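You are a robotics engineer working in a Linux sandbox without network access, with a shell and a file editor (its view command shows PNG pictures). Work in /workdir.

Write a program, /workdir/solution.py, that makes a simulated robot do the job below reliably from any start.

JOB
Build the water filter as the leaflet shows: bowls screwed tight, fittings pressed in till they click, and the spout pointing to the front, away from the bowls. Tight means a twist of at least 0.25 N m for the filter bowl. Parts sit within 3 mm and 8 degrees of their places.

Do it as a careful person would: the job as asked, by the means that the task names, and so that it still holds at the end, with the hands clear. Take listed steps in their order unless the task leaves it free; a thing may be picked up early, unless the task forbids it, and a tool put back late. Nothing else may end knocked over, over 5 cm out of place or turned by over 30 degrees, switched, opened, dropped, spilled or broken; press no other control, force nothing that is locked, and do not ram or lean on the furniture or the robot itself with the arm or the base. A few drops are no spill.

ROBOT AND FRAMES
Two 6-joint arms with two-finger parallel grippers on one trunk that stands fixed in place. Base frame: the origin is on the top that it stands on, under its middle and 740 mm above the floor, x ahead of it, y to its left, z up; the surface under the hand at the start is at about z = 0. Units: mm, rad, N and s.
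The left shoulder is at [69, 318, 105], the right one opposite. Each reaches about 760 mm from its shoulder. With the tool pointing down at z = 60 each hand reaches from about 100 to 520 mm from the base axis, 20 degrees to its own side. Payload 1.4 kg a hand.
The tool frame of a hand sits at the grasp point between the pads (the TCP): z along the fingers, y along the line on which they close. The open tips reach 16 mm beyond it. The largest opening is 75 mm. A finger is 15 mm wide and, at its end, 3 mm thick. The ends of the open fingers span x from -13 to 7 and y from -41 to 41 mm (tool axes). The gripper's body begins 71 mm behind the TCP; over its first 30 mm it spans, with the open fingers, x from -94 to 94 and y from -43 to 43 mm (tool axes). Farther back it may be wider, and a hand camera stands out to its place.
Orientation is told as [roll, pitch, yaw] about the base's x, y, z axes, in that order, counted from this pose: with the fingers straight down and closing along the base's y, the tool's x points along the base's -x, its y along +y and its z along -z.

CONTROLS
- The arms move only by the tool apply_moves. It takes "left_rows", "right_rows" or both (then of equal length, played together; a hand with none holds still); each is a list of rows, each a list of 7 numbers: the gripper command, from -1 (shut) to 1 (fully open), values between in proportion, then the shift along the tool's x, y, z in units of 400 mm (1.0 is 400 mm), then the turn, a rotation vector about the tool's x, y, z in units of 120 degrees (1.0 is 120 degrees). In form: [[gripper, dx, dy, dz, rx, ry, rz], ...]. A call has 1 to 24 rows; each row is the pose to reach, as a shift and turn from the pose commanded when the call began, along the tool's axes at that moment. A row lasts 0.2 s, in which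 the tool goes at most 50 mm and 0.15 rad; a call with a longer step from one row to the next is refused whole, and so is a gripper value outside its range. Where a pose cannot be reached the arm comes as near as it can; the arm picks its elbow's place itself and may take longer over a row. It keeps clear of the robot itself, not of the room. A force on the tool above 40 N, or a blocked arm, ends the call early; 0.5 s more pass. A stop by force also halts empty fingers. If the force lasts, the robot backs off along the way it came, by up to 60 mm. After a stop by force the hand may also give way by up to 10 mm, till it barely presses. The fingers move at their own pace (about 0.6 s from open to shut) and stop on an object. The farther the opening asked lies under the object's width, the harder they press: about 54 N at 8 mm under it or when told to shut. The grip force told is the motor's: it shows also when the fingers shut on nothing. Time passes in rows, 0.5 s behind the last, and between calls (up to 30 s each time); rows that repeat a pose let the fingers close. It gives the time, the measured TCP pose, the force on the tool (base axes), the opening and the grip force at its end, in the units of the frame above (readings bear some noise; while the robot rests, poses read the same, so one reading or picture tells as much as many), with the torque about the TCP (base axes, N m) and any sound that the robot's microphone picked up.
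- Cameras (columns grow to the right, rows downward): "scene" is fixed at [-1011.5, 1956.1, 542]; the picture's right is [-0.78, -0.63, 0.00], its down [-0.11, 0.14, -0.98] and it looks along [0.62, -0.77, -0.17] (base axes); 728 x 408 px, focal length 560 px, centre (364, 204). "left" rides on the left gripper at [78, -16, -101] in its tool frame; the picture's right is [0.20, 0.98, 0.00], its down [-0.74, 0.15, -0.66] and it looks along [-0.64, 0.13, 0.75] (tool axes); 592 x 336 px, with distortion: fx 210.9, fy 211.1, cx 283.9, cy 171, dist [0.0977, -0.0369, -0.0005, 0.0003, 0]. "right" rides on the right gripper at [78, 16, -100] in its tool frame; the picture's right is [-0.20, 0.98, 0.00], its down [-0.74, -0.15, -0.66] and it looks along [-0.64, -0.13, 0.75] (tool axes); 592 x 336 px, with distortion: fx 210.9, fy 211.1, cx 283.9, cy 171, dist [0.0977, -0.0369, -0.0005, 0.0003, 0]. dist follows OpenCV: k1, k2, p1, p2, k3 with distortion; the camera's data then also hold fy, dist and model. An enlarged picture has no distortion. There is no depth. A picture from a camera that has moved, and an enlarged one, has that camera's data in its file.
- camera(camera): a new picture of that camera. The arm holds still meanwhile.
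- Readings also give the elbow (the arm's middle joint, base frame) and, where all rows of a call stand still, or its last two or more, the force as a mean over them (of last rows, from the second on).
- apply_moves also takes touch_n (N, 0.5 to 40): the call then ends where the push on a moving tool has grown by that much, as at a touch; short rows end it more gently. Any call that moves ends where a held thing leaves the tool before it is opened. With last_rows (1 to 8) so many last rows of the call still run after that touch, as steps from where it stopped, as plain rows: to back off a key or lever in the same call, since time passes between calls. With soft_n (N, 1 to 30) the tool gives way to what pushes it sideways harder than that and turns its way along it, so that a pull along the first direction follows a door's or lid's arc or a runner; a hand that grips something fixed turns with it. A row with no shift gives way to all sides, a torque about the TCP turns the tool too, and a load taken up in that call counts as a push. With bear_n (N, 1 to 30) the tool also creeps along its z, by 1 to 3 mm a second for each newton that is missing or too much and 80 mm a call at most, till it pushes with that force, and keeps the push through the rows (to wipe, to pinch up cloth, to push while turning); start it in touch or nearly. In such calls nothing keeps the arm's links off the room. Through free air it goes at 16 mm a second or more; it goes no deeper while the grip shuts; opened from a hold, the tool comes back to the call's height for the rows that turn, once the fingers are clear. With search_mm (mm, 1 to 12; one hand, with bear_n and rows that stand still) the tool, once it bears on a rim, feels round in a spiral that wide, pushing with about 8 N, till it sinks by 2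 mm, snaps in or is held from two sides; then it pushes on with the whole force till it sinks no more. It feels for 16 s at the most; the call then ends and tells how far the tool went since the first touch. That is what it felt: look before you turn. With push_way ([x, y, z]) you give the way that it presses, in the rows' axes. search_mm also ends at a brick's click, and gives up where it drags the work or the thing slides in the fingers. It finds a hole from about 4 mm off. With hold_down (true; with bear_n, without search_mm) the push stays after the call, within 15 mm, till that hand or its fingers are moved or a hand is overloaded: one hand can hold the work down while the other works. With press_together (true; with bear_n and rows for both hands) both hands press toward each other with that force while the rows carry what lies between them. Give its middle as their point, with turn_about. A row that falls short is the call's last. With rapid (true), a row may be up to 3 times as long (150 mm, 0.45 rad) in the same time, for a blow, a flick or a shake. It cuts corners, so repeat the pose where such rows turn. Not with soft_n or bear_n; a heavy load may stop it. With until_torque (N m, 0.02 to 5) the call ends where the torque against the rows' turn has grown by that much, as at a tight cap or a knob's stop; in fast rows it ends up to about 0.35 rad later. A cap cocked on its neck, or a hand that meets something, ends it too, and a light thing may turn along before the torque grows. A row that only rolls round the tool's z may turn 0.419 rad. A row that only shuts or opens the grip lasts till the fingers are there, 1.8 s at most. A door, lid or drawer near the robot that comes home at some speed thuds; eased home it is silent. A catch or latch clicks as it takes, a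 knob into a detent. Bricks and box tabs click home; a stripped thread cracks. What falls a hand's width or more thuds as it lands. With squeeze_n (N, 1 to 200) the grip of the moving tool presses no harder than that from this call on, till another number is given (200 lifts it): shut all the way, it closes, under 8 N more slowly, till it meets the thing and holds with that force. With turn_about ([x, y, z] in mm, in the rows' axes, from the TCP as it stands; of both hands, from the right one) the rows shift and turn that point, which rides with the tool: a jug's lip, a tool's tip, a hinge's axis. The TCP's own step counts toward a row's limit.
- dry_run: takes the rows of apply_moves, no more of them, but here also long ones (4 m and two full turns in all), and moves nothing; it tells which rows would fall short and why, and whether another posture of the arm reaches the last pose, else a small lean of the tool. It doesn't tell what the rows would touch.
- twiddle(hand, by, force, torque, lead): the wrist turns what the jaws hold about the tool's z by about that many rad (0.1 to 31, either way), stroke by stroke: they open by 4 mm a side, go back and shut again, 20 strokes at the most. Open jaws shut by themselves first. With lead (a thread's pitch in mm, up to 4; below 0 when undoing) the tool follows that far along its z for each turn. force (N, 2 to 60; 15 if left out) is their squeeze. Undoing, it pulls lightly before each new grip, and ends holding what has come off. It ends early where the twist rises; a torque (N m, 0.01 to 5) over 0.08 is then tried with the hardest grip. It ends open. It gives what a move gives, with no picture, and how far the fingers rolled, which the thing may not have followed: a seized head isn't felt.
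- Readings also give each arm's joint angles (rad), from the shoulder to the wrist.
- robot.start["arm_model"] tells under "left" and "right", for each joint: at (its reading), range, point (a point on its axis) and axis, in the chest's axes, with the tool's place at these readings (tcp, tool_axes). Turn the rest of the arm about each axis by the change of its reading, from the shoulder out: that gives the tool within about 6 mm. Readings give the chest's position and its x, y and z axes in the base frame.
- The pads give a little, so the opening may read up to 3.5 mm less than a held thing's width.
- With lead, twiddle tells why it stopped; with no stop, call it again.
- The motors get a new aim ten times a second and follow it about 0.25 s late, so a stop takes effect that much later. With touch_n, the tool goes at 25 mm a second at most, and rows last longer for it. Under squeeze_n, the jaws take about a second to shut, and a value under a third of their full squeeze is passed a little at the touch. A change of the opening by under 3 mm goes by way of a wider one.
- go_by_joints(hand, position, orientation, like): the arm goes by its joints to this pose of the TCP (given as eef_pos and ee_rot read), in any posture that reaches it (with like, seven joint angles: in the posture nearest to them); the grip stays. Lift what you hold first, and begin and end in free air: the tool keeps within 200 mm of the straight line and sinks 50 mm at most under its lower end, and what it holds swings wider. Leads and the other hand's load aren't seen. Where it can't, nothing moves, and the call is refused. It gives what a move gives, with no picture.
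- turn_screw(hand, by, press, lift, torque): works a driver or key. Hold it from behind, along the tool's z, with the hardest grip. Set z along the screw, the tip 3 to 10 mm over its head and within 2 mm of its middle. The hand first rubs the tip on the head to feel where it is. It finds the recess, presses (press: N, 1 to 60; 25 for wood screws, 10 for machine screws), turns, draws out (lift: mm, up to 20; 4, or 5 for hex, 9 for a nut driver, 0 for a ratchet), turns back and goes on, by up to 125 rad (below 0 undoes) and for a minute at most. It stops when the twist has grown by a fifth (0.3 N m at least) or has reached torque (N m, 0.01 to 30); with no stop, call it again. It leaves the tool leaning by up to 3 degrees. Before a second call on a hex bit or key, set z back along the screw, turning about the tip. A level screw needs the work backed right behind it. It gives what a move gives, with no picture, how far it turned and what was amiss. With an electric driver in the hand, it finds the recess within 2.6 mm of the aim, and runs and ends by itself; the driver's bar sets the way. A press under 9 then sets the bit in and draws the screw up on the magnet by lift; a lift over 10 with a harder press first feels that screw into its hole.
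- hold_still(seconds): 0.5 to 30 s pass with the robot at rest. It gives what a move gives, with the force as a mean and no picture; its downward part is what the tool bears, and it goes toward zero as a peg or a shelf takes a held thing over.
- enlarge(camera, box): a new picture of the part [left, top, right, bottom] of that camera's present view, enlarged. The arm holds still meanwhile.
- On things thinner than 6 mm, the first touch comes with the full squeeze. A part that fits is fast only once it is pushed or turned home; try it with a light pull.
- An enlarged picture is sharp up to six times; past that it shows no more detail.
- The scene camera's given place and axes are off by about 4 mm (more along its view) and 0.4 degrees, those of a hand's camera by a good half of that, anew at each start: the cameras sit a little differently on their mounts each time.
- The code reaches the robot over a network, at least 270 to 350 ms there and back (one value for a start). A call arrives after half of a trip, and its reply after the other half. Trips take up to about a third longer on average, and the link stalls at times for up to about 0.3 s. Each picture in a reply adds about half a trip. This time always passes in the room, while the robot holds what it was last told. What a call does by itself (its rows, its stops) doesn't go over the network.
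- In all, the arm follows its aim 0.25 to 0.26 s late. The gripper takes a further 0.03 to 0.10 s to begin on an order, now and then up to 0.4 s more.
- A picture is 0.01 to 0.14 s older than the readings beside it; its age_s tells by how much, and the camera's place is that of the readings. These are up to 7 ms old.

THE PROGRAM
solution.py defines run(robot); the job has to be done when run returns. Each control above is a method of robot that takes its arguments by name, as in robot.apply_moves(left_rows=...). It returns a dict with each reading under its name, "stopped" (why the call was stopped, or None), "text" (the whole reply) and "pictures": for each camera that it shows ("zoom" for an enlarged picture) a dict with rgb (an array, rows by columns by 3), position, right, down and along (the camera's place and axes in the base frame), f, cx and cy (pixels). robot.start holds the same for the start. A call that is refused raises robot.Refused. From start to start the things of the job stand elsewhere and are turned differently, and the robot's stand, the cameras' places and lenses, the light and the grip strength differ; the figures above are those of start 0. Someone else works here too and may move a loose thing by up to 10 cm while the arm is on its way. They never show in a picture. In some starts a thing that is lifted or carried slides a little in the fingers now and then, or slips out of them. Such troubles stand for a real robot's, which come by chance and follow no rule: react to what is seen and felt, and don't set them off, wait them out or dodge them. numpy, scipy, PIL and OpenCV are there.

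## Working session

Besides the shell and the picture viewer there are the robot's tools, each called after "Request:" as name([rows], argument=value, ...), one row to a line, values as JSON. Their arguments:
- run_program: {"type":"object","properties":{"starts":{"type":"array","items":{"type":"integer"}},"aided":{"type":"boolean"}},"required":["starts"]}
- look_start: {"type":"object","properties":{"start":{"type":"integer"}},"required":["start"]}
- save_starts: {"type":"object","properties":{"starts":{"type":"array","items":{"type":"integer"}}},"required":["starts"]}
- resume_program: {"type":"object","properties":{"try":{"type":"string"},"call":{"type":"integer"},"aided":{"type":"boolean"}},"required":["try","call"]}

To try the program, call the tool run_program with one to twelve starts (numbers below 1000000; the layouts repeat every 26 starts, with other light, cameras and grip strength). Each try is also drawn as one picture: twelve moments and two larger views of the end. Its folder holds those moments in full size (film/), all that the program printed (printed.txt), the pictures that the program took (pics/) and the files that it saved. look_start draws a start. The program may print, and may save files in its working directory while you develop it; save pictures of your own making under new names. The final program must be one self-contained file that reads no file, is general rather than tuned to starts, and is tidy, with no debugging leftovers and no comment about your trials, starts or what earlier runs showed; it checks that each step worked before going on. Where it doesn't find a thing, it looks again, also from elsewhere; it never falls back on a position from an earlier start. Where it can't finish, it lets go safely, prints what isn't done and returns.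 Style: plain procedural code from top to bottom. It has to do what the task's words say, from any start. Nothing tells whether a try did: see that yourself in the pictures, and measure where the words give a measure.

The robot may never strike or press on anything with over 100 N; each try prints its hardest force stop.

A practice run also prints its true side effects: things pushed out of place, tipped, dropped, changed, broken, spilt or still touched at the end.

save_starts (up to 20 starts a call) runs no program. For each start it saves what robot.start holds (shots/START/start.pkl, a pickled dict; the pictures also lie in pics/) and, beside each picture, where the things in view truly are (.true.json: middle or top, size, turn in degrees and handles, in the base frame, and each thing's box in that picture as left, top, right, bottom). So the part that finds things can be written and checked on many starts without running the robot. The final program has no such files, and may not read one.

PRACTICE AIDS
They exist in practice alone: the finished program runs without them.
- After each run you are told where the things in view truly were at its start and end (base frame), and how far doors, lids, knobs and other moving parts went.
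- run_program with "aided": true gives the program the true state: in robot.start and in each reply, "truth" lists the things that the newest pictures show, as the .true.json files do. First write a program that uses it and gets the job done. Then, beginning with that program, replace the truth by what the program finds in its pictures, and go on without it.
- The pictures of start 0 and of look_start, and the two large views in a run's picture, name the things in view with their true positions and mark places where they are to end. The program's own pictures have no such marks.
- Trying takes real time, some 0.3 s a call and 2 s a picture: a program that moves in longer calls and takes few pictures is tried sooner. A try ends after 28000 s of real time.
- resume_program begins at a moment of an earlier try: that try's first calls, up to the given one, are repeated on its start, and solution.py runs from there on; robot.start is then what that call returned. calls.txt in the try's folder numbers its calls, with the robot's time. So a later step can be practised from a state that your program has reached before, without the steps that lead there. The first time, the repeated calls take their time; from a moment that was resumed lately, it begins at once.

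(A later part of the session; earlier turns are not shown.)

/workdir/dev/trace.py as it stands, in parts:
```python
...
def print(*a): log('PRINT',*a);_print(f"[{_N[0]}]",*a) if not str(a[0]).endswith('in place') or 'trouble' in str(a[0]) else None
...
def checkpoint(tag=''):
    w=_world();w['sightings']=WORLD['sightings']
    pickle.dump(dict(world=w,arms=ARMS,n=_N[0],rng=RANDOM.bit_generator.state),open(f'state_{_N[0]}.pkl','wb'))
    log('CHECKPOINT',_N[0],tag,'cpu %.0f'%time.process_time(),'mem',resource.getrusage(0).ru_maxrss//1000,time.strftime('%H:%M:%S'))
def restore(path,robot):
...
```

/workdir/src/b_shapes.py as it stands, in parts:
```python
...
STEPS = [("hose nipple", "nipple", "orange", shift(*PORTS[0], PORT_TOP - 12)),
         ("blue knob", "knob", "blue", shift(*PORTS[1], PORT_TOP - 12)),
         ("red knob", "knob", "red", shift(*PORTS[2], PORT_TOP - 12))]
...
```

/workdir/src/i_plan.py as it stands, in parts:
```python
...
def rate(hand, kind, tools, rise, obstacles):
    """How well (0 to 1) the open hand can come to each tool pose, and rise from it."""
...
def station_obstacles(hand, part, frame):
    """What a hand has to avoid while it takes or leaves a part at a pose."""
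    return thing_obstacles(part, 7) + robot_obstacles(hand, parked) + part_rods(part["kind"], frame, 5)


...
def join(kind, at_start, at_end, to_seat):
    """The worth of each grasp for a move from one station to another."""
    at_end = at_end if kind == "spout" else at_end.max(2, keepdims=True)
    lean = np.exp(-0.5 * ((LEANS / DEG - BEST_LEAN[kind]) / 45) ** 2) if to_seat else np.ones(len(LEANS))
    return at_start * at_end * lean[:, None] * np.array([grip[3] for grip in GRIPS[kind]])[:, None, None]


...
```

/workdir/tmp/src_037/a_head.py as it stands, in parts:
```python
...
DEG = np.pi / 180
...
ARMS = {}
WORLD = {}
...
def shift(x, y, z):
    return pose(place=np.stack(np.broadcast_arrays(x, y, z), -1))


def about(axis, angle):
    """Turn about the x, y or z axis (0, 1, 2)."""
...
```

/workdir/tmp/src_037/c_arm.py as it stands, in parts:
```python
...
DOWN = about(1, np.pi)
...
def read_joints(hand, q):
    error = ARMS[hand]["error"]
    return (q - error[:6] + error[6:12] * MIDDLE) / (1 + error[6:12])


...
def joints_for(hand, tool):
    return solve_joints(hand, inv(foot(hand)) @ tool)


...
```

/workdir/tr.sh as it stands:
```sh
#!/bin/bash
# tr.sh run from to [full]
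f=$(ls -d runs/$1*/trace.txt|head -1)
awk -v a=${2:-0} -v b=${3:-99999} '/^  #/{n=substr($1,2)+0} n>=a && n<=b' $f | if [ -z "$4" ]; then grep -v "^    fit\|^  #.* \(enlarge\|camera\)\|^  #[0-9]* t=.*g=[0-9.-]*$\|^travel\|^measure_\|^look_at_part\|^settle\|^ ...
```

```bash
cd /workdir; for f in runs/03[137]_*/trace.txt; do echo -n "$(echo $f | cut -d/ -f2) "; awk '/check_seated (left|right) spout/{p=1} p' $f | grep "BEST spout" | head -2 | cut -d' ' -f3- | tr '\n' ' '; echo; done; grep -h "^ENTER True" runs/037_*/trace.txt | awk '{print $NF}' | tr -d ']' | sort -n | head -30 | tr '\n' ' '
```

```text
031_start10 0.63 340 [-0.3, 0.6, -0.8, -0.1, 0.1, 0.2] 
031_start15 0.67 340 [-0.3, 0.5, -1.1, -0.1, 0.2, -0.5] 
031_start18 0.71 340 [-0.1, 1.4, -1.8, -0.3, 0.2, -0.2] 
031_start21 0.75 338 [0.2, 2.2, -2.6, -0.2, 0.2, -0.1] 0.53 268 [0.9, 0.8, -0.1, 0.5, -0.2, -1.4] 
031_start24 0.70 293 [-0.3, -1.6, -1.3, -0.4, 0.2, -1.3] 
031_start29 0.64 337 [-0.1, 1.8, -2.3, -0.4, 0.3, -0.7] 0.51 263 [0.8, -0.4, -1.1, -0.4, -0.3, -0.5] 
031_start30 0.60 291 [-0.1, -1.5, -1.5, 0.2, 0.3, -1.7] 
031_start38 0.68 332 [-0.2, 0.5, -0.7, -0.0, 0.0, 0.7] 
031_start51 0.61 330 [-0.2, 0.2, -0.5, -0.2, 0.5, -0.5] 
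031_start8 0.65 340 [-0.1, 2.3, -2.8, -0.4, 0.2, 0.0] 0.61 276 [0.6, 0.1, -1.4, -0.2, 0.1, -0.3] 
033_start57 0.63 279 [0.1, 0.1, -0.8, -0.4, 0.1, -0.8] 
033_start58 0.52 256 [0.5, -0.7, -0.7, -0.9, -0.2, -0.3] 
033_start59 0.52 293 [-0.0, 0.1, -0.8, -0.5, -0.2, 0.6] 
033_start61 
033_start63 0.54 276 [0.0, -0.2, -1.0, -0.4, 0.1, -0.8] 
033_start65 0.45 327 [-0.9, -0.3, -2.8, -0.6, -0.2, 2.6] 0.72 223 [1.6, 0.8, 0.9, 0.2, 0.1, -0.6] 
033_start66 0.41 384 [0.6, 0.2, -1.3, -0.6, -0.2, -0.4] 
033_start68 0.46 341 [1.5, -0.3, -2.6, -1.2, -0.8, 0.7] 0.76 211 [-2.5, 2.2, 0.7, 1.1, 0.8, 0.2] 
033_start69 0.58 307 [0.2, -0.1, -0.9, -0.7, 0.0, 0.1] 
033_start72 0.52 274 [0.6, 0.4, -0.5, -0.2, -0.1, 0.2] 
033_start75 0.49 223 [0.1, 0.3, -1.0, -0.8, -0.3, 0.8] 
037_start100 0.59 311 [0.6, 0.0, -0.7, -0.0, -0.4, 1.0] 
037_start103 0.29 316 [-2.4, -3.1, 2.3, 0.1, 1.3, 2.0] 
037_start79 0.60 290 [-0.2, -0.1, -0.6, -0.4, 0.1, -0.3] 
037_start80 0.62 357 [0.5, -0.3, -1.3, -0.0, 0.2, -1.1] 
037_start81 0.48 312 [-0.5, 0.7, -0.3, -0.2, 0.6, -1.0] 
037_start82 0.69 322 [0.7, -0.2, -1.5, -0.2, -0.1, 0.5] 
037_start87 0.56 305 [0.8, -0.5, -0.7, -0.1, -0.2, 1.2] 
037_start89 0.51 310 [1.4, -1.0, -2.2, -1.1, -0.8, 0.6] 
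037_start90 0.48 230 [1.1, -0.4, -0.6, -0.9, -0.4, 0.1] 
037_start92 0.39 301 [1.8, -0.5, 1.8, 0.4, -1.1, -1.4] 
037_start94 0.57 321 [-0.1, 0.3, -0.6, -0.4, 0.4, -1.5] 
-14.2 -13.9 -13.8 -12.8 -12.6 -12.4 -12.2 -12.2 -11.6 -11.6 -11.5 -11.3 -11.1 -11.1 -10.8 -10.6 -10.6 -10.5 -10.3 -10.1 -9.9 -9.9 -9.4 -9.3 -9.3 -9.2 -9.1 -9.1 -8.9 -8.9 
```

```bash
cd /workdir; ls runs/037_start92 | head -20; sed -n 577,586p runs/037_start92/calls.txt | cut -c1-200; W=200 ./tr.sh 031_start51 706 712 full | grep -v "^    fit"; grep -h "heard: .*pop" runs/0*/trace.txt | cut -c1-150 | head -20
```

```text
calls.txt
film
film.png
pics
printed.txt
solution.py
state_106.pkl
state_127.pkl
state_160.pkl
state_182.pkl
state_204.pkl
state_226.pkl
state_250.pkl
state_274.pkl
state_300.pkl
state_325.pkl
state_434.pkl
state_548.pkl
state_588.pkl
state_590.pkl
577 1305.2 s apply_moves
578 1306.2 s apply_moves
579 1308.1 s apply_moves
580 1309.1 s go_by_joints
581 1314.2 s apply_moves
582 1316.4 s apply_moves
583 1318.2 s apply_moves
584 1324.5 s apply_moves
585 1325.9 s apply_moves
586 1327.3 s apply_moves
AT [-0.5,0.7,-0.1,-0.2,0.1,28.2] seat off [-2.2,-4.2,-0.6]
  #708 l n=24 p=[320.5,193.3,120.4] F=[1.4,-4.4,2.1] w=10.6
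  #709 l n=11 p=[320.4,192.7,121] F=[1,-2.3,2.3] w=10.6 heard: pop
push left 5
  #710 l n=4 p=[320.3,192,119.8] F=[-0.1,0.6,9.3] w=10.6 heard: snap
let_go left
  #711 l n=1 p=[320.5,192,120.1] F=[-1.2,0.1,0.3] w=10.6
  #712 l n=4 p=[320.5,191.9,120.2] F=[-0.1,1.1,-0.4] w=28.6
withdraw left
  #737 t=1672 apply r n=4 p=[449.4, -39.7, 137.3] F=[-0.5, -0.4, -4.2] M=[0.04, -0.13, 0.06] w=10.7 g=54.0 heard: pop
  #755 t=1756 apply r n=6 p=[390.0, 86.8, 149.5] F=[-3.5, -1.8, -3.5] M=[0.01, -0.1, 0.07] w=10.6 g=57.8 heard: pop
  #581 t=1377 apply r n=4 p=[349.4, -36.9, 138.2] F=[1.1, 1.0, -1.6] M=[0.1, 0.0, 0.04] w=28.6 g=0.0 heard: pop
  #709 t=1564 apply l n=11 p=[320.4, 192.7, 121.0] F=[1.0, -2.3, 2.3] M=[0.02, 0.0, 0.07] w=10.6 g=54.0 heard: pop
  #660 t=1535 apply r n=5 p=[369.6, -22.1, 136.8] F=[-2.3, -5.1, -2.9] M=[0.07, -0.02, 0.09] w=10.6 g=50.9 heard: pop
```

```bash
cd /workdir; cat > t30.py <<'E'
# the offsets of the tool from the bowl's axis at the ends of all strokes, by run
import re,glob,numpy as np
for f in sorted(glob.glob('runs/03[137]_*/trace.txt')):
    out=[];cur=None
    for l in open(f):
        if l.startswith('PLAN bowl'): plan=l.split()
        if l.startswith('screw_on'): cur=dict(h=l.split()[1][0],lean=plan[7],r=None,o=[],lag=0);out.append(cur)
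        if cur is None: continue
        if l.startswith('RANGE'): cur['r']=np.ptp([float(x) for x in re.findall(r'-?[\d.]+',l)])
        if l.startswith('TURN'):
            v=[float(x) for x in re.findall(r'-?\d+\.?\d*(?:e[-+]\d+)?',l)]
            cur['o'].append(np.hypot(v[3],v[4]))
        if l.startswith('LAG') and 'done' not in cur: cur['lag']=max(cur['lag'],abs(eval(l[4:])[2]))
        if l.startswith(('let_go','recover')): cur['done']=1
    print(f.split('/')[1],' | '.join('%s L%s R%.0f off%.1f el%d'%(c['h'],c['lean'],c['r'] or 0,max(c['o'] or [0]),c['lag']) for c in out))
E
python3 t30.py
```

```text
031_start10 l L43 R120 off4.0 el2 | l L43 R120 off2.9 el4 | l L43 R120 off3.2 el1
031_start15 l L35 R140 off3.8 el2 | r L58 R120 off3.7 el4 | r L50 R120 off2.3 el3
031_start18 l L43 R120 off2.8 el1 | r L50 R120 off3.0 el5 | r L43 R110 off2.7 el4
031_start21 l L43 R130 off2.4 el2 | r L58 R120 off3.9 el1 | r L43 R120 off6.0 el3
031_start24 l L35 R140 off4.7 el1 | l L35 R130 off5.9 el2 | l L35 R120 off6.3 el2
031_start29 l L50 R130 off3.3 el2 | r L50 R120 off5.1 el5 | r L50 R130 off6.9 el3
031_start30 r L43 R120 off3.2 el1 | l L35 R130 off6.2 el2 | l L58 R100 off3.4 el3
031_start38 l L43 R120 off4.4 el1 | l L43 R120 off3.3 el1 | r L58 R120 off3.9 el6
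031_start51 l L43 R130 off1.6 el0 | l L35 R120 off3.4 el2 | l L35 R120 off3.3 el1
031_start8 l L43 R130 off2.4 el2 | r L50 R120 off5.7 el3 | r L50 R120 off5.9 el1
033_start57 l L43 R140 off4.4 el2 | r L58 R120 off5.0 el6 | r L50 R120 off6.6 el3
033_start58 l L43 R130 off1.9 el2 | l L35 R120 off2.9 el1 | l L43 R120 off2.9 el2
033_start59 l L43 R140 off4.4 el1 | l L35 R130 off3.9 el3 | r L50 R110 off3.7 el2
033_start61 
033_start63 l L50 R130 off2.8 el1 | r L50 R120 off5.3 el4 | r L35 R120 off7.2 el2
033_start65 l L50 R130 off5.2 el4 | l L43 R120 off3.7 el2 | r L50 R110 off4.5 el2
033_start66 l L43 R130 off4.0 el4 | l L35 R120 off2.9 el1 | l L35 R120 off2.8 el4
033_start68 l L43 R130 off2.7 el2 | l L35 R120 off2.8 el1 | r L50 R120 off3.9 el6
033_start69 l L50 R130 off3.8 el2 | r L58 R110 off7.0 el4 | r L43 R100 off6.3 el4
033_start72 l L43 R130 off3.3 el3 | r L43 R120 off2.9 el3 | r L43 R130 off1.3 el2
033_start75 l L43 R140 off3.4 el1 | l L35 R140 off3.2 el1 | r L50 R120 off6.9 el2
037_start100 l L43 R120 off4.0 el2 | l L35 R110 off4.2 el1 | l L43 R120 off4.0 el1
037_start103 l L43 R130 off5.2 el1 | l L35 R120 off1.5 el1 | l L35 R120 off2.7 el0
037_start79 l L43 R130 off2.9 el2 | r L58 R100 off6.1 el6 | r L50 R100 off4.8 el1
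037_start80 r L43 R110 off5.7 el3 | l L43 R120 off2.0 el2 | l L50 R100 off2.3 el1
037_start81 l L50 R130 off3.9 el2 | r L50 R120 off6.9 el4 | r L50 R120 off3.6 el4
037_start82 r L43 R120 off6.8 el3 | l L43 R130 off4.0 el2 | l L43 R120 off4.4 el3
037_start87 l L50 R130 off3.3 el3 | r L58 R120 off6.8 el5 | r L43 R130 off3.7 el2
037_start89 l L50 R130 off3.7 el3 | r L50 R120 off5.2 el6 | r L43 R130 off6.1 el1
037_start90 l L43 R120 off3.9 el2 | l L43 R120 off3.4 el4 | r L73 R130 off10.8 el9
037_start92 l L43 R130 off4.6 el3 | l L35 R120 off2.2 el2 | r L73 R120 off12.7 el7 | l L28 R140 off2.8 el2
037_start94 l L43 R140 off4.2 el2 | l L35 R120 off2.9 el2 | r L50 R120 off5.8 el5
```

```bash
cd /workdir; cat D.py | head -30; cat > t31.py <<'E'
from D import *
import re
def load(run,n):
    d=pickle.load(open(f'/workdir/runs/{run}/state_{n}.pkl','rb'));ARMS.update(d['arms']);WORLD.update(d['world'],leeway=0)
rows=[]
for f in sorted(glob.glob('runs/03[137]_*/trace.txt')):
    run=f.split('/')[1];cur=None;out=[]
    for l in open(f):
        if l.startswith('CHECKPOINT'): cp=int(l.split()[1])
        if l.startswith('PLAN bowl'): plan=l.split()
        if l.startswith('AT'): at=eval(l[3:l.index(']')+1])
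        if l.startswith('screw_on'): cur=dict(h=l.split()[1],lean=float(plan[7]),z=float(plan[9]),cp=cp,spin=at[5],o=[],lag=0);out.append(cur)
        if cur is None: continue
        if l.startswith('RANGE'): cur['r']=[float(x) for x in re.findall(r'-?[\d.]+',l)]
        m=re.match(r'  #\d+ t=\d+ apply . n=\d+ p=(\[[^]]*\])',l)
        if m: p=eval(m.group(1))
        if l.startswith('TURN'):
            v=[float(x) for x in re.findall(r'-?\d+\.?\d*(?:e[-+]\d+)?',l)]
            cur['o'].append(np.hypot(v[3],v[4]))
        if l.startswith('LAG') and 'done' not in cur: cur['lag']=max(cur['lag'],abs(eval(l[4:])[2]))
        if l.startswith(('let_go','recover')): cur['done']=1
    for c in out:
        load(run,c['cp']);k=len(WORLD['fitted']);seat=STEPS[k][3];frame=WORLD['base']@seat
        lean=c['lean']*DEG
        g=shift(0,0,76 if c['z']<85 else 90)@about(1,-lean)@DOWN@shift(1,0,0)
        # spin convention differs by the grasp's own spin; find the window by the range's length
        spins=np.arange(0,360,10)*DEG
        best=None
        for sg in (1,-1):
            g=shift(0,0,76)@about(1,-sg*lean)@DOWN@shift(1,0,0)
            held=dict(kind='bowl')
            w=rate(c['h'],'bowl',frame@shift(0,0,4)@about(2,spins)@g,0,station_obstacles(c['h'],held,frame))
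            q=joints_for(c['h'],frame@shift(0,0,4)@about(2,spins)@g)
            ok=w>0.3
            if best is None or ok.sum()>best[0]: best=(ok.sum(),read_joints(c['h'],q[ok]),sg)
        q=best[1]
        rows.append((q[:,2].min(),run,c['h'][0],c['lean'],np.ptp(c['r']),best[0]*10-10,(q[:,2]>0.75).sum()*10-10,(q[:,2]>0.9).sum()*10-10,max(c['o']),c['lag']))
for r in sorted(rows): print('el %.2f %s %s L%.0f R%.0f %d %d %d off %.1f lag %d'%r)
E
python3 t31.py | head -60
```

```text
import glob as _g
for _f in sorted(_g.glob('/workdir/src/*.py'))+['/workdir/dev/common.py']:
    exec(compile(open(_f).read(),_f,'exec'))
el 0.94 037_start92 r L73 R120 100 100 100 off 12.7 lag 7
el 0.98 037_start80 r L43 R110 120 120 120 off 5.7 lag 3
el 1.01 037_start79 r L58 R100 100 100 100 off 6.1 lag 6
el 1.01 037_start87 r L58 R120 130 130 130 off 6.8 lag 5
el 1.01 037_start79 r L50 R100 100 100 100 off 4.8 lag 1
el 1.04 031_start38 r L58 R120 100 100 100 off 3.9 lag 6
el 1.05 033_start69 r L58 R110 100 100 100 off 7.0 lag 4
el 1.08 033_start57 r L58 R120 120 120 120 off 5.0 lag 6
el 1.08 033_start69 r L43 R100 100 100 100 off 6.3 lag 4
el 1.10 033_start72 r L43 R120 130 130 130 off 2.9 lag 3
el 1.11 031_start8 r L50 R120 120 120 120 off 5.7 lag 3
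el 1.13 033_start75 r L50 R120 110 110 110 off 6.9 lag 2
el 1.15 037_start81 r L50 R120 120 120 120 off 6.9 lag 4
el 1.15 031_start29 r L50 R120 120 120 120 off 5.1 lag 5
el 1.16 033_start68 r L50 R120 120 120 120 off 3.9 lag 6
el 1.16 037_start94 r L50 R120 120 120 120 off 5.8 lag 5
el 1.18 031_start15 r L58 R120 120 120 120 off 3.7 lag 4
el 1.19 031_start18 r L50 R120 120 120 120 off 3.0 lag 5
el 1.21 033_start57 r L50 R120 120 120 120 off 6.6 lag 3
el 1.23 037_start89 r L50 R120 120 120 120 off 5.2 lag 6
el 1.24 033_start63 r L50 R120 120 120 120 off 5.3 lag 4
el 1.27 031_start21 r L58 R120 120 120 120 off 3.9 lag 1
el 1.27 037_start90 r L73 R130 120 120 120 off 10.8 lag 9
el 1.31 033_start66 l L35 R120 120 120 120 off 2.8 lag 4
el 1.32 033_start63 r L35 R120 130 130 130 off 7.2 lag 2
el 1.32 037_start92 l L35 R120 140 140 140 off 2.2 lag 2
el 1.32 033_start59 r L50 R110 110 110 110 off 3.7 lag 2
el 1.32 033_start66 l L35 R120 140 140 140 off 2.9 lag 1
el 1.34 033_start68 l L35 R120 120 120 120 off 2.8 lag 1
el 1.34 037_start94 l L35 R120 120 120 120 off 2.9 lag 2
el 1.36 037_start87 r L43 R130 120 120 120 off 3.7 lag 2
el 1.37 037_start100 l L43 R120 120 120 120 off 4.0 lag 2
el 1.37 037_start79 l L43 R130 130 130 130 off 2.9 lag 2
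el 1.37 037_start89 r L43 R130 130 130 130 off 6.1 lag 1
el 1.38 033_start65 r L50 R110 70 70 70 off 4.5 lag 2
el 1.38 033_start68 l L43 R130 140 140 140 off 2.7 lag 2
el 1.39 037_start94 l L43 R140 140 140 140 off 4.2 lag 2
el 1.39 033_start65 l L43 R120 100 100 100 off 3.7 lag 2
el 1.44 037_start82 r L43 R120 140 140 140 off 6.8 lag 3
el 1.44 031_start29 r L50 R130 110 110 110 off 6.9 lag 3
el 1.45 031_start8 r L50 R120 120 120 120 off 5.9 lag 1
el 1.45 033_start59 l L35 R130 130 130 130 off 3.9 lag 3
el 1.45 037_start81 r L50 R120 110 110 110 off 3.6 lag 4
el 1.45 037_start80 l L43 R120 120 120 120 off 2.0 lag 2
el 1.46 031_start30 r L43 R120 130 130 130 off 3.2 lag 1
el 1.46 031_start21 r L43 R120 120 120 120 off 6.0 lag 3
el 1.47 037_start92 l L43 R130 130 130 130 off 4.6 lag 3
el 1.47 033_start66 l L43 R130 130 130 130 off 4.0 lag 4
el 1.48 031_start10 l L43 R120 120 120 120 off 4.0 lag 2
el 1.49 031_start15 r L50 R120 110 110 110 off 2.3 lag 3
el 1.50 031_start18 r L43 R110 120 120 120 off 2.7 lag 4
el 1.50 033_start58 l L43 R120 100 100 100 off 2.9 lag 2
el 1.50 031_start30 l L35 R130 140 140 140 off 6.2 lag 2
el 1.51 037_start100 l L35 R110 130 130 130 off 4.2 lag 1
el 1.52 033_start58 l L35 R120 130 130 130 off 2.9 lag 1
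el 1.53 031_start10 l L43 R120 110 110 110 off 2.9 lag 4
el 1.54 037_start90 l L43 R120 100 100 100 off 3.4 lag 4
el 1.55 031_start38 l L43 R120 100 100 100 off 3.3 lag 1
el 1.55 033_start75 l L35 R140 130 130 130 off 3.2 lag 1
el 1.56 033_start72 l L43 R130 130 130 130 off 3.3 lag 3
```

```bash
cd /workdir; n=$(grep -n "^screw_on" runs/037_start90/trace.txt | tail -1 | cut -d: -f1); tail -n +$n runs/037_start90/trace.txt | grep "TURN\|LAG\|RANGE\|seat off\|let_go" | head -50 | cut -c1-90
```

```text
RANGE [-30. 100.]
TURN 0.52 of 0.52 twist 0.01 [ 0.8  2.9 -1.9] z 48.4
TURN 1.13 of 2.27 twist -0.13 [ 1.9  7.1 -5.7] z 48.1
TURN 0.04 of 0.04 twist 0.18 [-0.1  4.5 -4.4] z 48.1
TURN 0.04 of 0.04 twist 0.17 [ 0.1  4.2 -4.4] z 48.1
TURN 0.04 of 0.04 twist 0.14 [ 0.3  3.5 -4.5] z 48.1
TURN 0.04 of 0.04 twist 0.13 [ 0.9  1.8 -4.1] z 48.1
TURN 0.04 of 0.04 twist 0.12 [ 1.7  0.8 -4.3] z 48.1
TURN 0.04 of 0.04 twist 0.13 [ 1.8 -0.3 -5.7] z 48.1
TURN 0.77 of 0.90 twist -0.09 [ 2.1  4.  -4.6] z 47.5
LAG [1, 2, -5, 5, -1, -3]
TURN 0.04 of 0.04 twist 0.06 [ 1.3  3.5 -4.9] z 47.5
LAG [1, 2, -5, 5, -1, -3]
TURN 0.04 of 0.04 twist 0.05 [ 1.3  3.3 -4.9] z 47.5
LAG [1, 3, -6, 6, -1, -4]
TURN 0.04 of 0.04 twist 0.09 [ 1.4  3.2 -4.9] z 47.5
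LAG [1, 4, -7, 7, -1, -4]
TURN 0.04 of 0.04 twist 0.04 [ 1.5  3.2 -4.9] z 47.5
LAG [1, 4, -8, 8, -1, -4]
TURN 0.04 of 0.04 twist 0.07 [ 1.9  3.2 -4.7] z 47.5
LAG [1, 5, -9, 8, -1, -4]
TURN 0.04 of 0.04 twist 0.01 [ 2.1  3.2 -4.8] z 47.5
LAG [0, 2, -4, 4, 1, -3]
LAG [0, 2, -5, 5, 0, -4]
TURN 1.13 of 2.27 twist -0.09 [ 0.   7.2 -0.5] z 47.0
TURN 0.04 of 0.04 twist 0.10 [-1.6  4.3  0.3] z 47.0
TURN 0.04 of 0.04 twist 0.13 [-1.4  4.2  0.3] z 47.0
TURN 0.04 of 0.04 twist 0.13 [-1.3  3.6  0.6] z 47.0
TURN 0.04 of 0.04 twist 0.11 [-0.8  2.7  0.9] z 47.0
TURN 0.04 of 0.04 twist 0.14 [ 0.   1.7 -0.8] z 47.0
TURN 0.04 of 0.04 twist 0.12 [ 0.1  1.7 -0.8] z 47.0
LAG [1, 3, -6, 8, 0, -4]
TURN 0.90 of 0.90 twist 0.01 [1.  8.1 0.1] z 46.3
LAG [0, 1, -3, 3, 1, -2]
LAG [0, 1, -3, 5, 0, -4]
TURN 2.27 of 2.27 twist 0.01 [ 2.1 10.6  0.8] z 45.9
TURN 2.27 of 2.27 twist 0.02 [ 2.8  9.6 -0.6] z 44.8
TURN 2.27 of 2.27 twist 0.03 [ 2.7  9.5 -0.5] z 43.7
TURN 0.06 of 2.27 twist -0.09 [-1.9  6.2 -0.4] z 42.7
LAG [1, -3, 3, -3, 0, -3]
TURN 0.04 of 0.04 twist 0.11 [-2.7  4.8  0. ] z 42.7
LAG [1, -3, 3, -2, 0, -3]
TURN 0.04 of 0.04 twist 0.14 [-2.9  5.1  0.1] z 42.7
TURN 0.04 of 0.04 twist 0.14 [-3.   5.3  0. ] z 42.7
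TURN 0.04 of 0.04 twist 0.18 [-3.2  5.5  0.1] z 42.7
TURN 0.04 of 0.04 twist 0.12 [-3.4  5.7  0.2] z 42.7
TURN 0.04 of 0.04 twist 0.13 [-3.6  5.9  0.2] z 42.7
LAG [1, 3, -5, 6, 0, -3]
TURN 1.96 of 1.96 twist 0.08 [ 4.1  7.3 -1.1] z 42.5
LAG [0, 1, -3, 4, 1, -3]
```

```bash
cd /workdir; W=150 ./tr.sh 037_start80 338 430 full | grep -v "^  #\|^travel\|^settle\|^withdraw" | awk '/^    fit/{s=s" "substr($4,3);next} {if(s!="")print "   fits"s; s=""; print}' | head -90
```

```text
   fits 0.72 0.71 0.71 0.71 0.72 0.71 0.21 0.20 0.23 0.26 0.26 0.29 0.20 0.20 0.00 0.00 0.00 0.00 0.31 0.31 0.00 0.00 0.36 0.27 0.00 0.00 0.37 0.39 0.41 0.46 0.00 0.00
AT [-8.5,6.8,108.2,-0.6,-0.5,-80.6] seat off [0,0,-0.7]
   fits 0.71 0.71 0.49 0.48 0.70 0.72 0.21 0.25 0.16 0.17 0.25 0.25 0.26 0.29 0.00 0.00 0.00 0.00 0.40 0.29 0.00 0.00 0.43 0.49 0.00 0.00 0.28 0.28 0.38 0.38 0.00 0.00
AT [-6.3,5.3,108.9,-0.1,-0.1,-81] seat off [0,0,-1.3]
   fits 0.70 0.69 0.71 0.69 0.71 0.69 0.25 0.28 0.22 0.22 0.27 0.28 0.23 0.27 0.00 0.00 0.00 0.00 0.26 0.24 0.00 0.00 0.42 0.40 0.00 0.00 0.35 0.47 0.57 0.34 0.00 0.00
AT [12.7,7.8,103.2,-0.3,0.7,-82.9] seat off [-0.4,0.1,4.3]
ENTER True [ 0.1 -0.8 -4.9]
line_up right 13.5
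   fits 0.43 0.43 0.25 0.25 0.43 0.43 0.24 0.27 0.20 0.22 0.16 0.20 0.24 0.26 0.19 0.24 0.23 0.27 0.14 0.15 0.20 0.21 0.19 0.18 0.25 0.26 0.15 0.16 0.12 0.11 0.18 0.20 0.18 0.18 0.21 0.22 0.14 0.13 0.12 0.13 0.19 0.20 0.15 0.15 0.19 0.19 0.13 0.13 0.24 0.26 0.12 0.13
PRINT trouble: the base isn't where it was seen
recover
CHECKPOINT 352 bowl blue
find_base
look_around 150 3
   fits 0.13 0.14 0.15 0.15 0.16 0.17 0.16 0.16 0.21 0.22
PRINT trouble: the filter base wasn't found
recover
CHECKPOINT 364 bowl blue
find_base
look_around 150 3
   fits 0.14 0.16 0.16 0.16 0.14 0.16 0.17 0.17 0.20 0.19
PRINT trouble: the filter base wasn't found
recover
CHECKPOINT 373 bowl blue
find_base
look_around 150 3
   fits 0.66 0.65 0.67 0.67 0.54 0.67 0.63 0.62 0.63 0.64 0.35 0.42 0.18 0.16 0.65 0.65 0.66 0.65 0.16 0.17 0.17 0.17 0.17 0.16 0.22 0.24
put_aside right
lay_down right
bring_over right 25
   fits 0.42 0.45 0.34 0.36 0.70 0.70 0.34 0.35 0.23 0.25 0.20 0.21 0.23 0.26
push right 2
let_go right
CHECKPOINT 393 bowl blue
PLAN bowl blue bowl 0.64 right lean 58 z 89 from [ 501.9 -164.6   -1.1] station None
take right bowl
look_at_part right bowl 5
   fits 0.77 0.76
BEST bowl 0.76 308 [-1.3,-1.5,0.1,-0.7,0.2,0.1]
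look_at_part right bowl 2
   fits 0.72 0.72
BEST bowl 0.72 323 [-0.2,-0.6,-0.4,0.1,0.2,-0.1]
lift right
   fits 0.72 0.72 0.72 0.72 0.72 0.72 0.72 0.72 0.46 0.47 0.26 0.29 0.16 0.19
bring_over right 106
line_up right 98.49999999999999
   fits 0.75 0.74 0.75 0.75 0.75 0.75 0.40 0.43 0.75 0.75 0.28 0.30 0.24 0.24 0.00 0.00 0.00 0.00 0.00 0.00 0.00 0.00 0.00 0.00 0.00 0.00 0.00 0.00 0.00 0.00 0.00 0.00
PRINT trouble: the base isn't where it was seen
recover
CHECKPOINT 410 bowl blue
find_base
look_around 150 3
   fits 0.63 0.63 0.62 0.63 0.63 0.63 0.31 0.31 0.30 0.30
bring_over right 106
line_up right 98.49999999999999
   fits 0.75 0.75 0.75 0.75 0.75 0.75 0.42 0.44 0.76 0.75 0.28 0.29 0.20 0.21 0.00 0.00 0.00 0.00 0.00 0.00 0.00 0.00 0.00 0.00 0.00 0.00 0.00 0.00 0.00 0.00 0.00 0.00
PRINT trouble: the base isn't where it was seen
recover
CHECKPOINT 424 bowl blue
find_base
look_around 150 3
```

```bash
cd /workdir; grep -n "def best_fit" -A16 src/*.py | cut -d- -f3- | cut -c1-125; grep -n "def look_around" -A32 src/*.py | cut -d- -f3- | cut -c1-125
```

```text
src/h_find.py:150:def best_fit(views, kind, guesses, doubt, search, hiders=()):
    """Fits a part from one guess after another, till one fits well. Gives the best result."""
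    best = None
    for frame in guesses:
        for reach in (search, 1.4):
            result = fit_part(views, kind, frame, doubt, reach, hiders)
            frame = result["pose"]
        if best is None or result["score"] > best["score"] + 0.04:
            best = result
        if best["score"] > 0.62:
            break
    return best


def best_views(area, point, count=5):
    worth = []
    for view, camera in area["views"]:
src/g_survey.py:180:def look_around(spot, radius, count):
    """Pictures of the surroundings of a spot on the table, from several sides."""
    hand = "left" if spot[1] > 0 else "right"
    hand = hand if ARMS[hand]["held"] is None else other_hand(hand)
    park(other_hand(hand))
    points = np.array([(spot[0] + x, spot[1] + y, np.clip(spot[2] - 50, 20, 100))
                       for x in (-radius, 0, radius) for y in (-radius, 0, radius)])
    pool = look_outs(hand)
    quality, rays = sight_quality(hand, pool, points)
    hiders = [piece for piece in solid_things() if distances(points[len(points) // 2], piece) > 12]
    ends = np.broadcast_to(points, rays.shape).reshape(-1, 3)
    quality *= 0.1 + 0.9 * in_sight(ends, ends - 220 * rays.reshape(-1, 3), hiders).reshape(quality.shape)
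    views, wanted = [], np.ones_like(quality)
    for _ in range(count):
        best = (quality * wanted).sum(1).argmax()
        travel(hand, pool[best])
        views.append(take_view(hand, None if radius > 60 else np.vstack([points, points + [0, 0, 120]])))
        wanted *= 1 - np.sqrt(quality[best]) * (0.3 + 0.65 * np.exp(-((rays - rays[best]) ** 2).sum(-1) / 0.3 ** 2))
    return views
```

```bash
cd /workdir; W=150 ./tr.sh 037_start80 318 352 | head -30;  W=150 ./tr.sh 037_start80 404 460 | cut -c1-120 | head -40; ls runs/037_start80/views | grep "^v" | tr -d 'v.pkl' | sort -n | awk '$1>330 && $1<450' | tr '\n' ' '
```

```text
line_up right 98.49999999999999
AT [-8.3,9.9,110.1,0.4,0.2,-80.2] seat off [0.1,0.1,0.5]
AT [2.1,2.9,107.5,0.2,-0.1,-80.3] seat off [0.2,-1.5,0.2]
ENTER False [ 1.  -1.7 -1.6]
AT [-4.4,5.9,109.3,-0.1,-0.6,-80.3] seat off [0.2,0.1,-1.1]
ENTER False [ 0.9 -1.2 -0.2]
AT [-8.5,6.8,108.2,-0.6,-0.5,-80.6] seat off [0,0,-0.7]
AT [-6.3,5.3,108.9,-0.1,-0.1,-81] seat off [0,0,-1.3]
AT [12.7,7.8,103.2,-0.3,0.7,-82.9] seat off [-0.4,0.1,4.3]
ENTER True [ 0.1 -0.8 -4.9]
line_up right 13.5
PRINT trouble: the base isn't where it was seen
recover
CHECKPOINT 352 bowl blue
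find_base
look_around 150 3
bring_over right 106
line_up right 98.49999999999999
PRINT trouble: the base isn't where it was seen
recover
CHECKPOINT 410 bowl blue
find_base
look_around 150 3
bring_over right 106
line_up right 98.49999999999999
PRINT trouble: the base isn't where it was seen
recover
CHECKPOINT 424 bowl blue
find_base
look_around 150 3
put_aside right
lay_down right
bring_over right 25
CHECKPOINT 444 bowl blue
PLAN bowl blue bowl 0.85 right lean 43 z 75 from [135.  30.   0.] station None
take right bowl
BEST bowl 0.79 353 [-0.3,-1.1,1.6,0.3,0.4,-0]
BEST bowl 0.76 379 [0.2,-0.4,-0.5,0,0,0.1]
lift right
bring_over right 106
line_up right 98.49999999999999
AT [3.9,0.3,109.8,1.2,-1.6,-140] seat off [-1.5,-0.2,-1.4]
331 332 338 339 341 342 344 345 350 351 357 360 363 367 370 372 375 378 381 387 398 400 405 408 409 414 416 418 422 423 428 431 433 438 449 
```

```bash
cd /workdir; cat vw.py | head -30; python3 vw.py 037_start80 331 332 344 345 350 351 408 409 357; ./tr.sh 037_start80 300 318 | head
```

```text
# vw.py run n1 n2 ... : overlays of the best fits
from D import *
run=sys.argv[1];imgs=[]
for n in sys.argv[2:]:
    v=load_view(run,n);img=v['rgb'].copy();f=glob.glob(f'/workdir/runs/{run}*/views/f{n}.pkl')
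    if f:
        for c,(sh,fr,s) in zip([(255,255,0),(0,255,255),(0,255,0)],pickle.load(open(f[0],'rb')).values()): img=overlay(v,sh,fr,img,colour=c)
    cv2.putText(img,n,(5,20),0,0.7,(255,0,255),2);imgs.append(img)
save_grid('tmp/v.png',imgs,2 if len(imgs)<=6 else 3)
check_seated left cartridge
BEST cartridge 0.84 358 [-0.3,0.1,-0.6,0.1,0.1,-0.4]
PRINT ceramic cartridge: in place
CHECKPOINT 305 bowl blue
PLAN bowl blue bowl 0.40 right lean 50 z 89 from [ 419.3 -104.9   -1. ] station None
take right bowl
BEST bowl 0.77 309 [-1.2,-1.7,-0.7,-0.5,0.2,-0]
BEST bowl 0.75 352 [-0.7,0.5,-0.3,-0.1,0,0.1]
lift right
bring_over right 106
```

View /workdir/tmp/v.png

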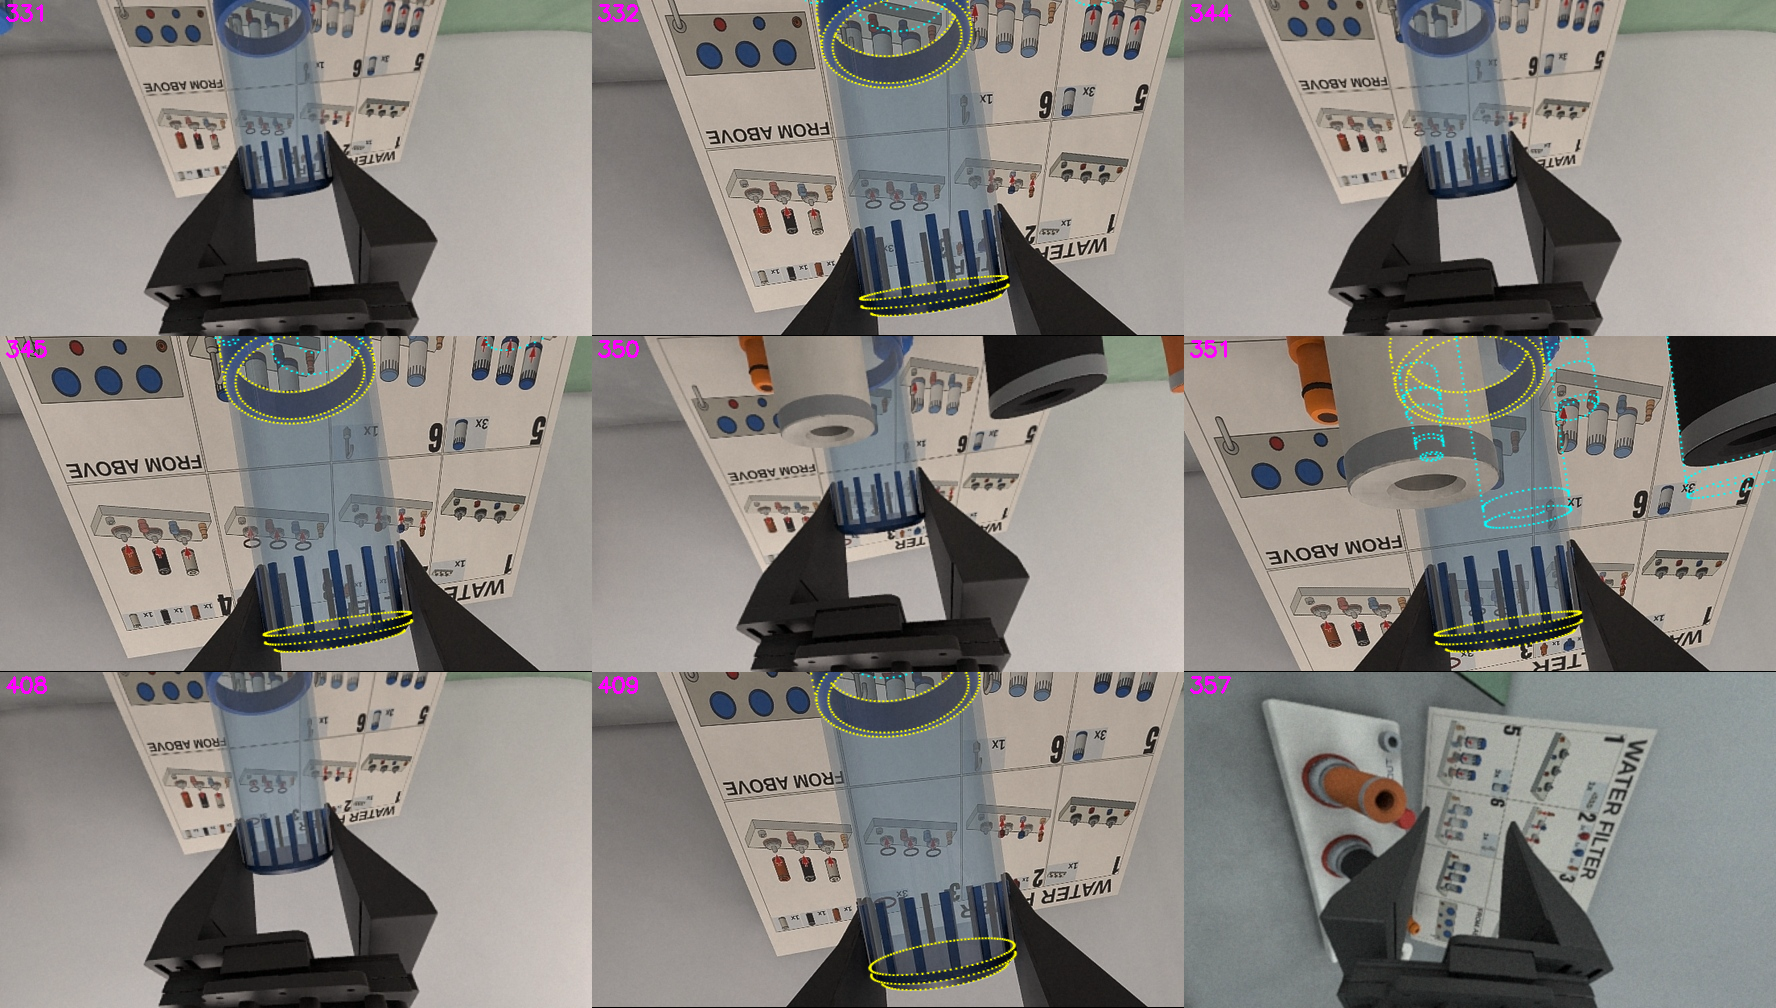

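```bash
cd /workdir; cat > t32.py <<'E'
import re,glob,numpy as np,collections
T=collections.defaultdict(list)
for f in sorted(glob.glob('runs/03[137]_*/trace.txt')):
    fits=[];stage=None
    for l in open(f):
        if l.startswith('PLAN'): p=l.split();key=(p[3],p[9],p[7])
        if l.startswith('line_up'): stage='hi' if float(l.split()[2])>90 else 'lo'
        if '#' in l[:4] and 'enlarge' in l: fits=[]
        m=re.match(r'    fit 2v (\d+)b s=([\d.]+) n=(\d+)',l)
        if m and int(m.group(1))>=7: fits.append((float(m.group(2)),int(m.group(3))))
        if l.startswith('AT') and fits:
            fin=fits[1::2];best=fin[0]
            for x in fin:
                if x[0]>best[0]+0.04: best=x
            off=eval(l[l.index('seat off')+9:])
            T[key+(stage,)].append((best[0],best[1],np.hypot(*off[:2]),f.split('/')[1]))
        if l.startswith('ENTER'): T[key+(stage,'E')].append('True' in l)
for k in sorted(k for k in T if len(k)==4):
    a=np.array([x[:3] for x in T[k]]);e=T.get(k+('E',),[])
    print(*k,'N',len(a),'score min %.2f med %.2f'%(a[:,0].min(),np.median(a[:,0])),'count min %d med %d'%(a[:,1].min(),np.median(a[:,1])),'off max %.1f'%a[:,2].max(),'enter %d/%d'%(sum(e),len(e)))
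E
python3 t32.py
```

```text
bowl 75 35 hi N 5 score min 0.51 med 0.67 count min 306 med 561 off max 3.2 enter 5/5
bowl 75 35 lo N 7 score min 0.50 med 0.52 count min 709 med 1565 off max 2.7 enter 5/7
bowl 75 43 hi N 34 score min 0.52 med 0.68 count min 47 med 304 off max 4.9 enter 32/32
bowl 75 43 lo N 32 score min 0.48 med 0.63 count min 406 med 847 off max 2.7 enter 32/32
bowl 75 50 hi N 19 score min 0.46 med 0.63 count min 23 med 412 off max 4.0 enter 19/19
bowl 75 50 lo N 20 score min 0.50 med 0.57 count min 317 med 950 off max 5.7 enter 19/20
bowl 75 58 hi N 3 score min 0.56 med 0.62 count min 85 med 240 off max 4.3 enter 3/3
bowl 75 58 lo N 2 score min 0.45 med 0.47 count min 677 med 809 off max 2.1 enter 2/2
bowl 75 73 hi N 3 score min 0.67 med 0.76 count min 39 med 45 off max 4.4 enter 2/2
bowl 75 73 lo N 2 score min 0.43 med 0.46 count min 516 med 571 off max 3.9 enter 2/2
bowl 89 35 hi N 14 score min 0.53 med 0.62 count min 184 med 282 off max 1.9 enter 14/14
bowl 89 35 lo N 16 score min 0.49 med 0.57 count min 683 med 1175 off max 2.6 enter 14/14
bowl 89 43 hi N 7 score min 0.57 med 0.62 count min 98 med 243 off max 2.8 enter 7/7
bowl 89 43 lo N 8 score min 0.50 med 0.62 count min 698 med 1122 off max 3.2 enter 7/7
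bowl 89 50 hi N 12 score min 0.46 med 0.56 count min 9 med 93 off max 2.1 enter 7/9
bowl 89 50 lo N 6 score min 0.55 med 0.57 count min 591 med 811 off max 3.0 enter 6/6
bowl 89 58 hi N 8 score min 0.63 med 0.70 count min 21 med 51 off max 7.2 enter 6/6
bowl 89 58 lo N 7 score min 0.38 med 0.60 count min 473 med 610 off max 3.0 enter 6/6
bowl 90 28 hi N 1 score min 0.54 med 0.54 count min 629 med 629 off max 1.7 enter 1/1
bowl 90 28 lo N 1 score min 0.59 med 0.59 count min 1317 med 1317 off max 0.9 enter 1/1
cartridge 65 35 lo N 3 score min 0.51 med 0.64 count min 327 med 388 off max 2.0 enter 3/3
cartridge 66 20 lo N 42 score min 0.46 med 0.60 count min 492 med 1068 off max 4.6 enter 40/40
cartridge 66 28 lo N 52 score min 0.43 med 0.60 count min 383 med 848 off max 2.5 enter 52/52
knob 25 65 lo N 2 score min 0.57 med 0.58 count min 1000 med 1021 off max 1.7 enter 2/2
knob 26 50 lo N 4 score min 0.61 med 0.61 count min 841 med 848 off max 0.8 enter 1/4
knob 26 58 lo N 4 score min 0.60 med 0.65 count min 946 med 1060 off max 1.8 enter 3/4
knob 27 28 lo N 5 score min 0.61 med 0.66 count min 675 med 817 off max 0.9 enter 5/5
knob 27 35 lo N 1 score min 0.67 med 0.67 count min 708 med 708 off max 0.4 enter 0/0
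knob 27 43 lo N 15 score min 0.58 med 0.67 count min 788 med 1046 off max 2.6 enter 6/12
knob 28 13 lo N 1 score min 0.75 med 0.75 count min 573 med 573 off max 1.2 enter 1/1
knob 28 20 lo N 45 score min 0.59 med 0.72 count min 457 med 792 off max 3.7 enter 44/44
knob 28 25 lo N 2 score min 0.64 med 0.72 count min 359 med 378 off max 2.0 enter 2/2
knob 29 47 lo N 1 score min 0.65 med 0.65 count min 577 med 577 off max 1.1 enter 1/1
knob 30 58 lo N 1 score min 0.64 med 0.64 count min 529 med 529 off max 1.6 enter 1/1
nipple 38 50 lo N 2 score min 0.72 med 0.73 count min 621 med 631 off max 1.3 enter 2/2
nipple 39 43 lo N 2 score min 0.72 med 0.73 count min 537 med 576 off max 1.7 enter 2/2
nipple 40 28 lo N 2 score min 0.79 med 0.80 count min 246 med 280 off max 1.8 enter 2/2
nipple 40 32 lo N 1 score min 0.76 med 0.76 count min 209 med 209 off max 0.9 enter 1/1
nipple 40 35 lo N 1 score min 0.73 med 0.73 count min 748 med 748 off max 1.2 enter 1/1
nipple 41 13 lo N 19 score min 0.59 med 0.74 count min 487 med 598 off max 1.7 enter 19/19
nipple 41 20 lo N 5 score min 0.74 med 0.77 count min 217 med 585 off max 2.5 enter 4/4
nipple 41 32 lo N 1 score min 0.73 med 0.73 count min 204 med 204 off max 1.5 enter 1/1
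ring 10 58 lo N 13 score min 0.53 med 0.58 count min 581 med 636 off max 1.6 enter 1/7
ring 12 35 lo N 2 score min 0.62 med 0.67 count min 929 med 962 off max 1.5 enter 2/2
ring 12 43 lo N 7 score min 0.62 med 0.68 count min 660 med 805 off max 2.2 enter 1/7
ring 13 13 lo N 70 score min 0.46 med 0.64 count min 413 med 685 off max 5.0 enter 69/69
ring 13 20 lo N 21 score min 0.52 med 0.63 count min 453 med 620 off max 1.9 enter 21/21
ring 13 28 lo N 1 score min 0.65 med 0.65 count min 765 med 765 off max 1.2 enter 1/1
ring 16 13 lo N 1 score min 0.68 med 0.68 count min 744 med 744 off max 0.6 enter 1/1
spout 62 70 lo N 1 score min 0.51 med 0.51 count min 1420 med 1420 off max 3.4 enter 1/1
spout 63 63 lo N 2 score min 0.53 med 0.57 count min 1503 med 1527 off max 1.9 enter 2/2
spout 64 73 lo N 2 score min 0.49 med 0.53 count min 665 med 712 off max 2.3 enter 2/2
spout 66 47 lo N 1 score min 0.59 med 0.59 count min 1133 med 1133 off max 1.5 enter 1/1
spout 82 28 lo N 1 score min 0.77 med 0.77 count min 257 med 257 off max 1.5 enter 1/1
spout 96 28 lo N 11 score min 0.54 med 0.64 count min 222 med 1712 off max 2.0 enter 11/11
spout 96 35 lo N 20 score min 0.53 med 0.61 count min 1492 med 1663 off max 4.8 enter 12/17
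spout 96 43 lo N 9 score min 0.48 med 0.59 count min 1499 med 1731 off max 4.7 enter 4/4
spout 96 50 lo N 1 score min 0.64 med 0.64 count min 1685 med 1685 off max 0.9 enter 1/1
```

```bash
cd /workdir; W=150 ./tr.sh 037_start80 319 346 full | awk '/^    fit 2v/{k++; if(k%2==0) s=s" "substr($4,3)"/"substr($5,3);next} /^AT/{print s; s=""; print}'; python3 - <<'E'
import re,glob
for f in sorted(glob.glob('runs/03[137]_*/trace.txt')):
    if 'start80' in f: continue
    fits=[];stage=None
    for l in open(f):
        if l.startswith('PLAN'): p=l.split();key=(p[3],p[5],p[9],p[7])
        if '#' in l[:4] and 'enlarge' in l: fits=[]
        m=re.match(r'    fit 2v (\d+)b s=([\d.]+) n=(\d+)',l)
        if m and int(m.group(1))>=7: fits.append((float(m.group(2)),int(m.group(3))))
        if l.startswith('AT') and fits and fits[1][1]<130: print(f.split('/')[1],*key,' '.join('%.2f/%d'%x for x in fits[1::2]),l[l.index('seat off')+9:].strip())
E
```

```text
 0.00/0 0.00/0 0.00/0 0.00/0 0.24/25 0.00/0 0.21/38 0.50/25 0.00/0
AT [-8.3,9.9,110.1,0.4,0.2,-80.2] seat off [0.1,0.1,0.5]
 0.51/22 0.50/6 0.39/32 0.00/0 0.24/53 0.00/0 0.39/110 0.30/33 0.00/0
AT [2.1,2.9,107.5,0.2,-0.1,-80.3] seat off [0.2,-1.5,0.2]
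 0.00/0 0.00/0 0.00/0 0.00/0 0.38/47 0.00/0 0.32/56 0.47/9 0.00/0
AT [-4.4,5.9,109.3,-0.1,-0.6,-80.3] seat off [0.2,0.1,-1.1]
 0.00/0 0.00/0 0.31/33 0.00/0 0.27/37 0.00/0 0.39/41 0.46/13 0.00/0
AT [-8.5,6.8,108.2,-0.6,-0.5,-80.6] seat off [0,0,-0.7]
 0.00/0 0.00/0 0.29/11 0.00/0 0.49/10 0.00/0 0.28/40 0.38/22 0.00/0
AT [-6.3,5.3,108.9,-0.1,-0.1,-81] seat off [0,0,-1.3]
 0.00/0 0.00/0 0.24/13 0.00/0 0.40/40 0.00/0 0.47/99 0.34/30 0.00/0
AT [12.7,7.8,103.2,-0.3,0.7,-82.9] seat off [-0.4,0.1,4.3]
031_start15 bowl right 89 58 0.69/48 [0.1, 0.0, -1.1]
031_start18 bowl right 89 50 0.70/104 [1.0, 0.8, -0.7]
031_start21 bowl right 89 58 0.68/21 [1.2, 1.7, -1.8]
031_start38 bowl left 75 43 0.80/69 [0.0, -1.2, 1.1]
031_start38 bowl right 75 58 0.62/85 [0.2, -0.5, -1.1]
031_start51 bowl left 75 43 0.51/89 0.59/79 [0.1, 0.2, -3.7]
031_start51 bowl left 75 43 0.64/82 [0.2, 0.1, -0.2]
031_start8 bowl right 89 50 0.71/100 [1.6, 0.6, -0.5]
033_start57 bowl right 89 58 0.55/39 0.53/42 0.71/38 [-7.1, 1.0, -3.6]
033_start57 bowl right 89 58 0.69/21 [2.3, 0.7, -2.6]
033_start57 bowl right 89 58 0.72/78 [-1.8, 0.5, 0.3]
033_start58 bowl left 75 43 0.75/113 [-0.4, -0.0, -0.8]
033_start59 bowl left 75 43 0.77/47 [-0.2, -0.6, 0.6]
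033_start66 bowl left 75 43 0.68/72 [-0.3, 0.0, -0.5]
033_start69 bowl left 75 50 0.87/49 [-1.1, 1.6, 0.2]
033_start69 bowl right 89 58 0.71/110 [0.5, 0.6, -1.3]
037_start100 bowl left 75 43 0.66/87 [3.5, 3.4, 5.3]
037_start100 bowl left 89 43 0.73/98 [-1.8, 0.1, -1.8]
037_start103 bowl left 75 43 0.69/58 [-0.4, -2.2, 0.9]
037_start79 bowl right 89 58 0.79/71 [-0.5, -1.1, -0.2]
037_start81 bowl right 89 50 0.72/88 [-1.9, 1.0, 0.4]
037_start87 bowl right 89 58 0.63/55 [4.0, 2.2, -0.6]
037_start89 bowl left 75 50 0.93/23 [-0.6, 0.3, -1.7]
037_start90 bowl left 75 43 0.70/60 [-1.3, 1.2, -0.2]
037_start90 bowl right 75 73 0.53/74 0.56/80 0.67/68 [-4.3, 1.1, 0.2]
037_start90 bowl right 75 73 0.76/45 [-1.9, -1.0, 0.0]
037_start92 bowl left 75 43 0.63/56 [0.0, 0.6, 0.1]
037_start92 bowl right 75 73 0.79/39 [0.5, 0.6, -2.2]
```

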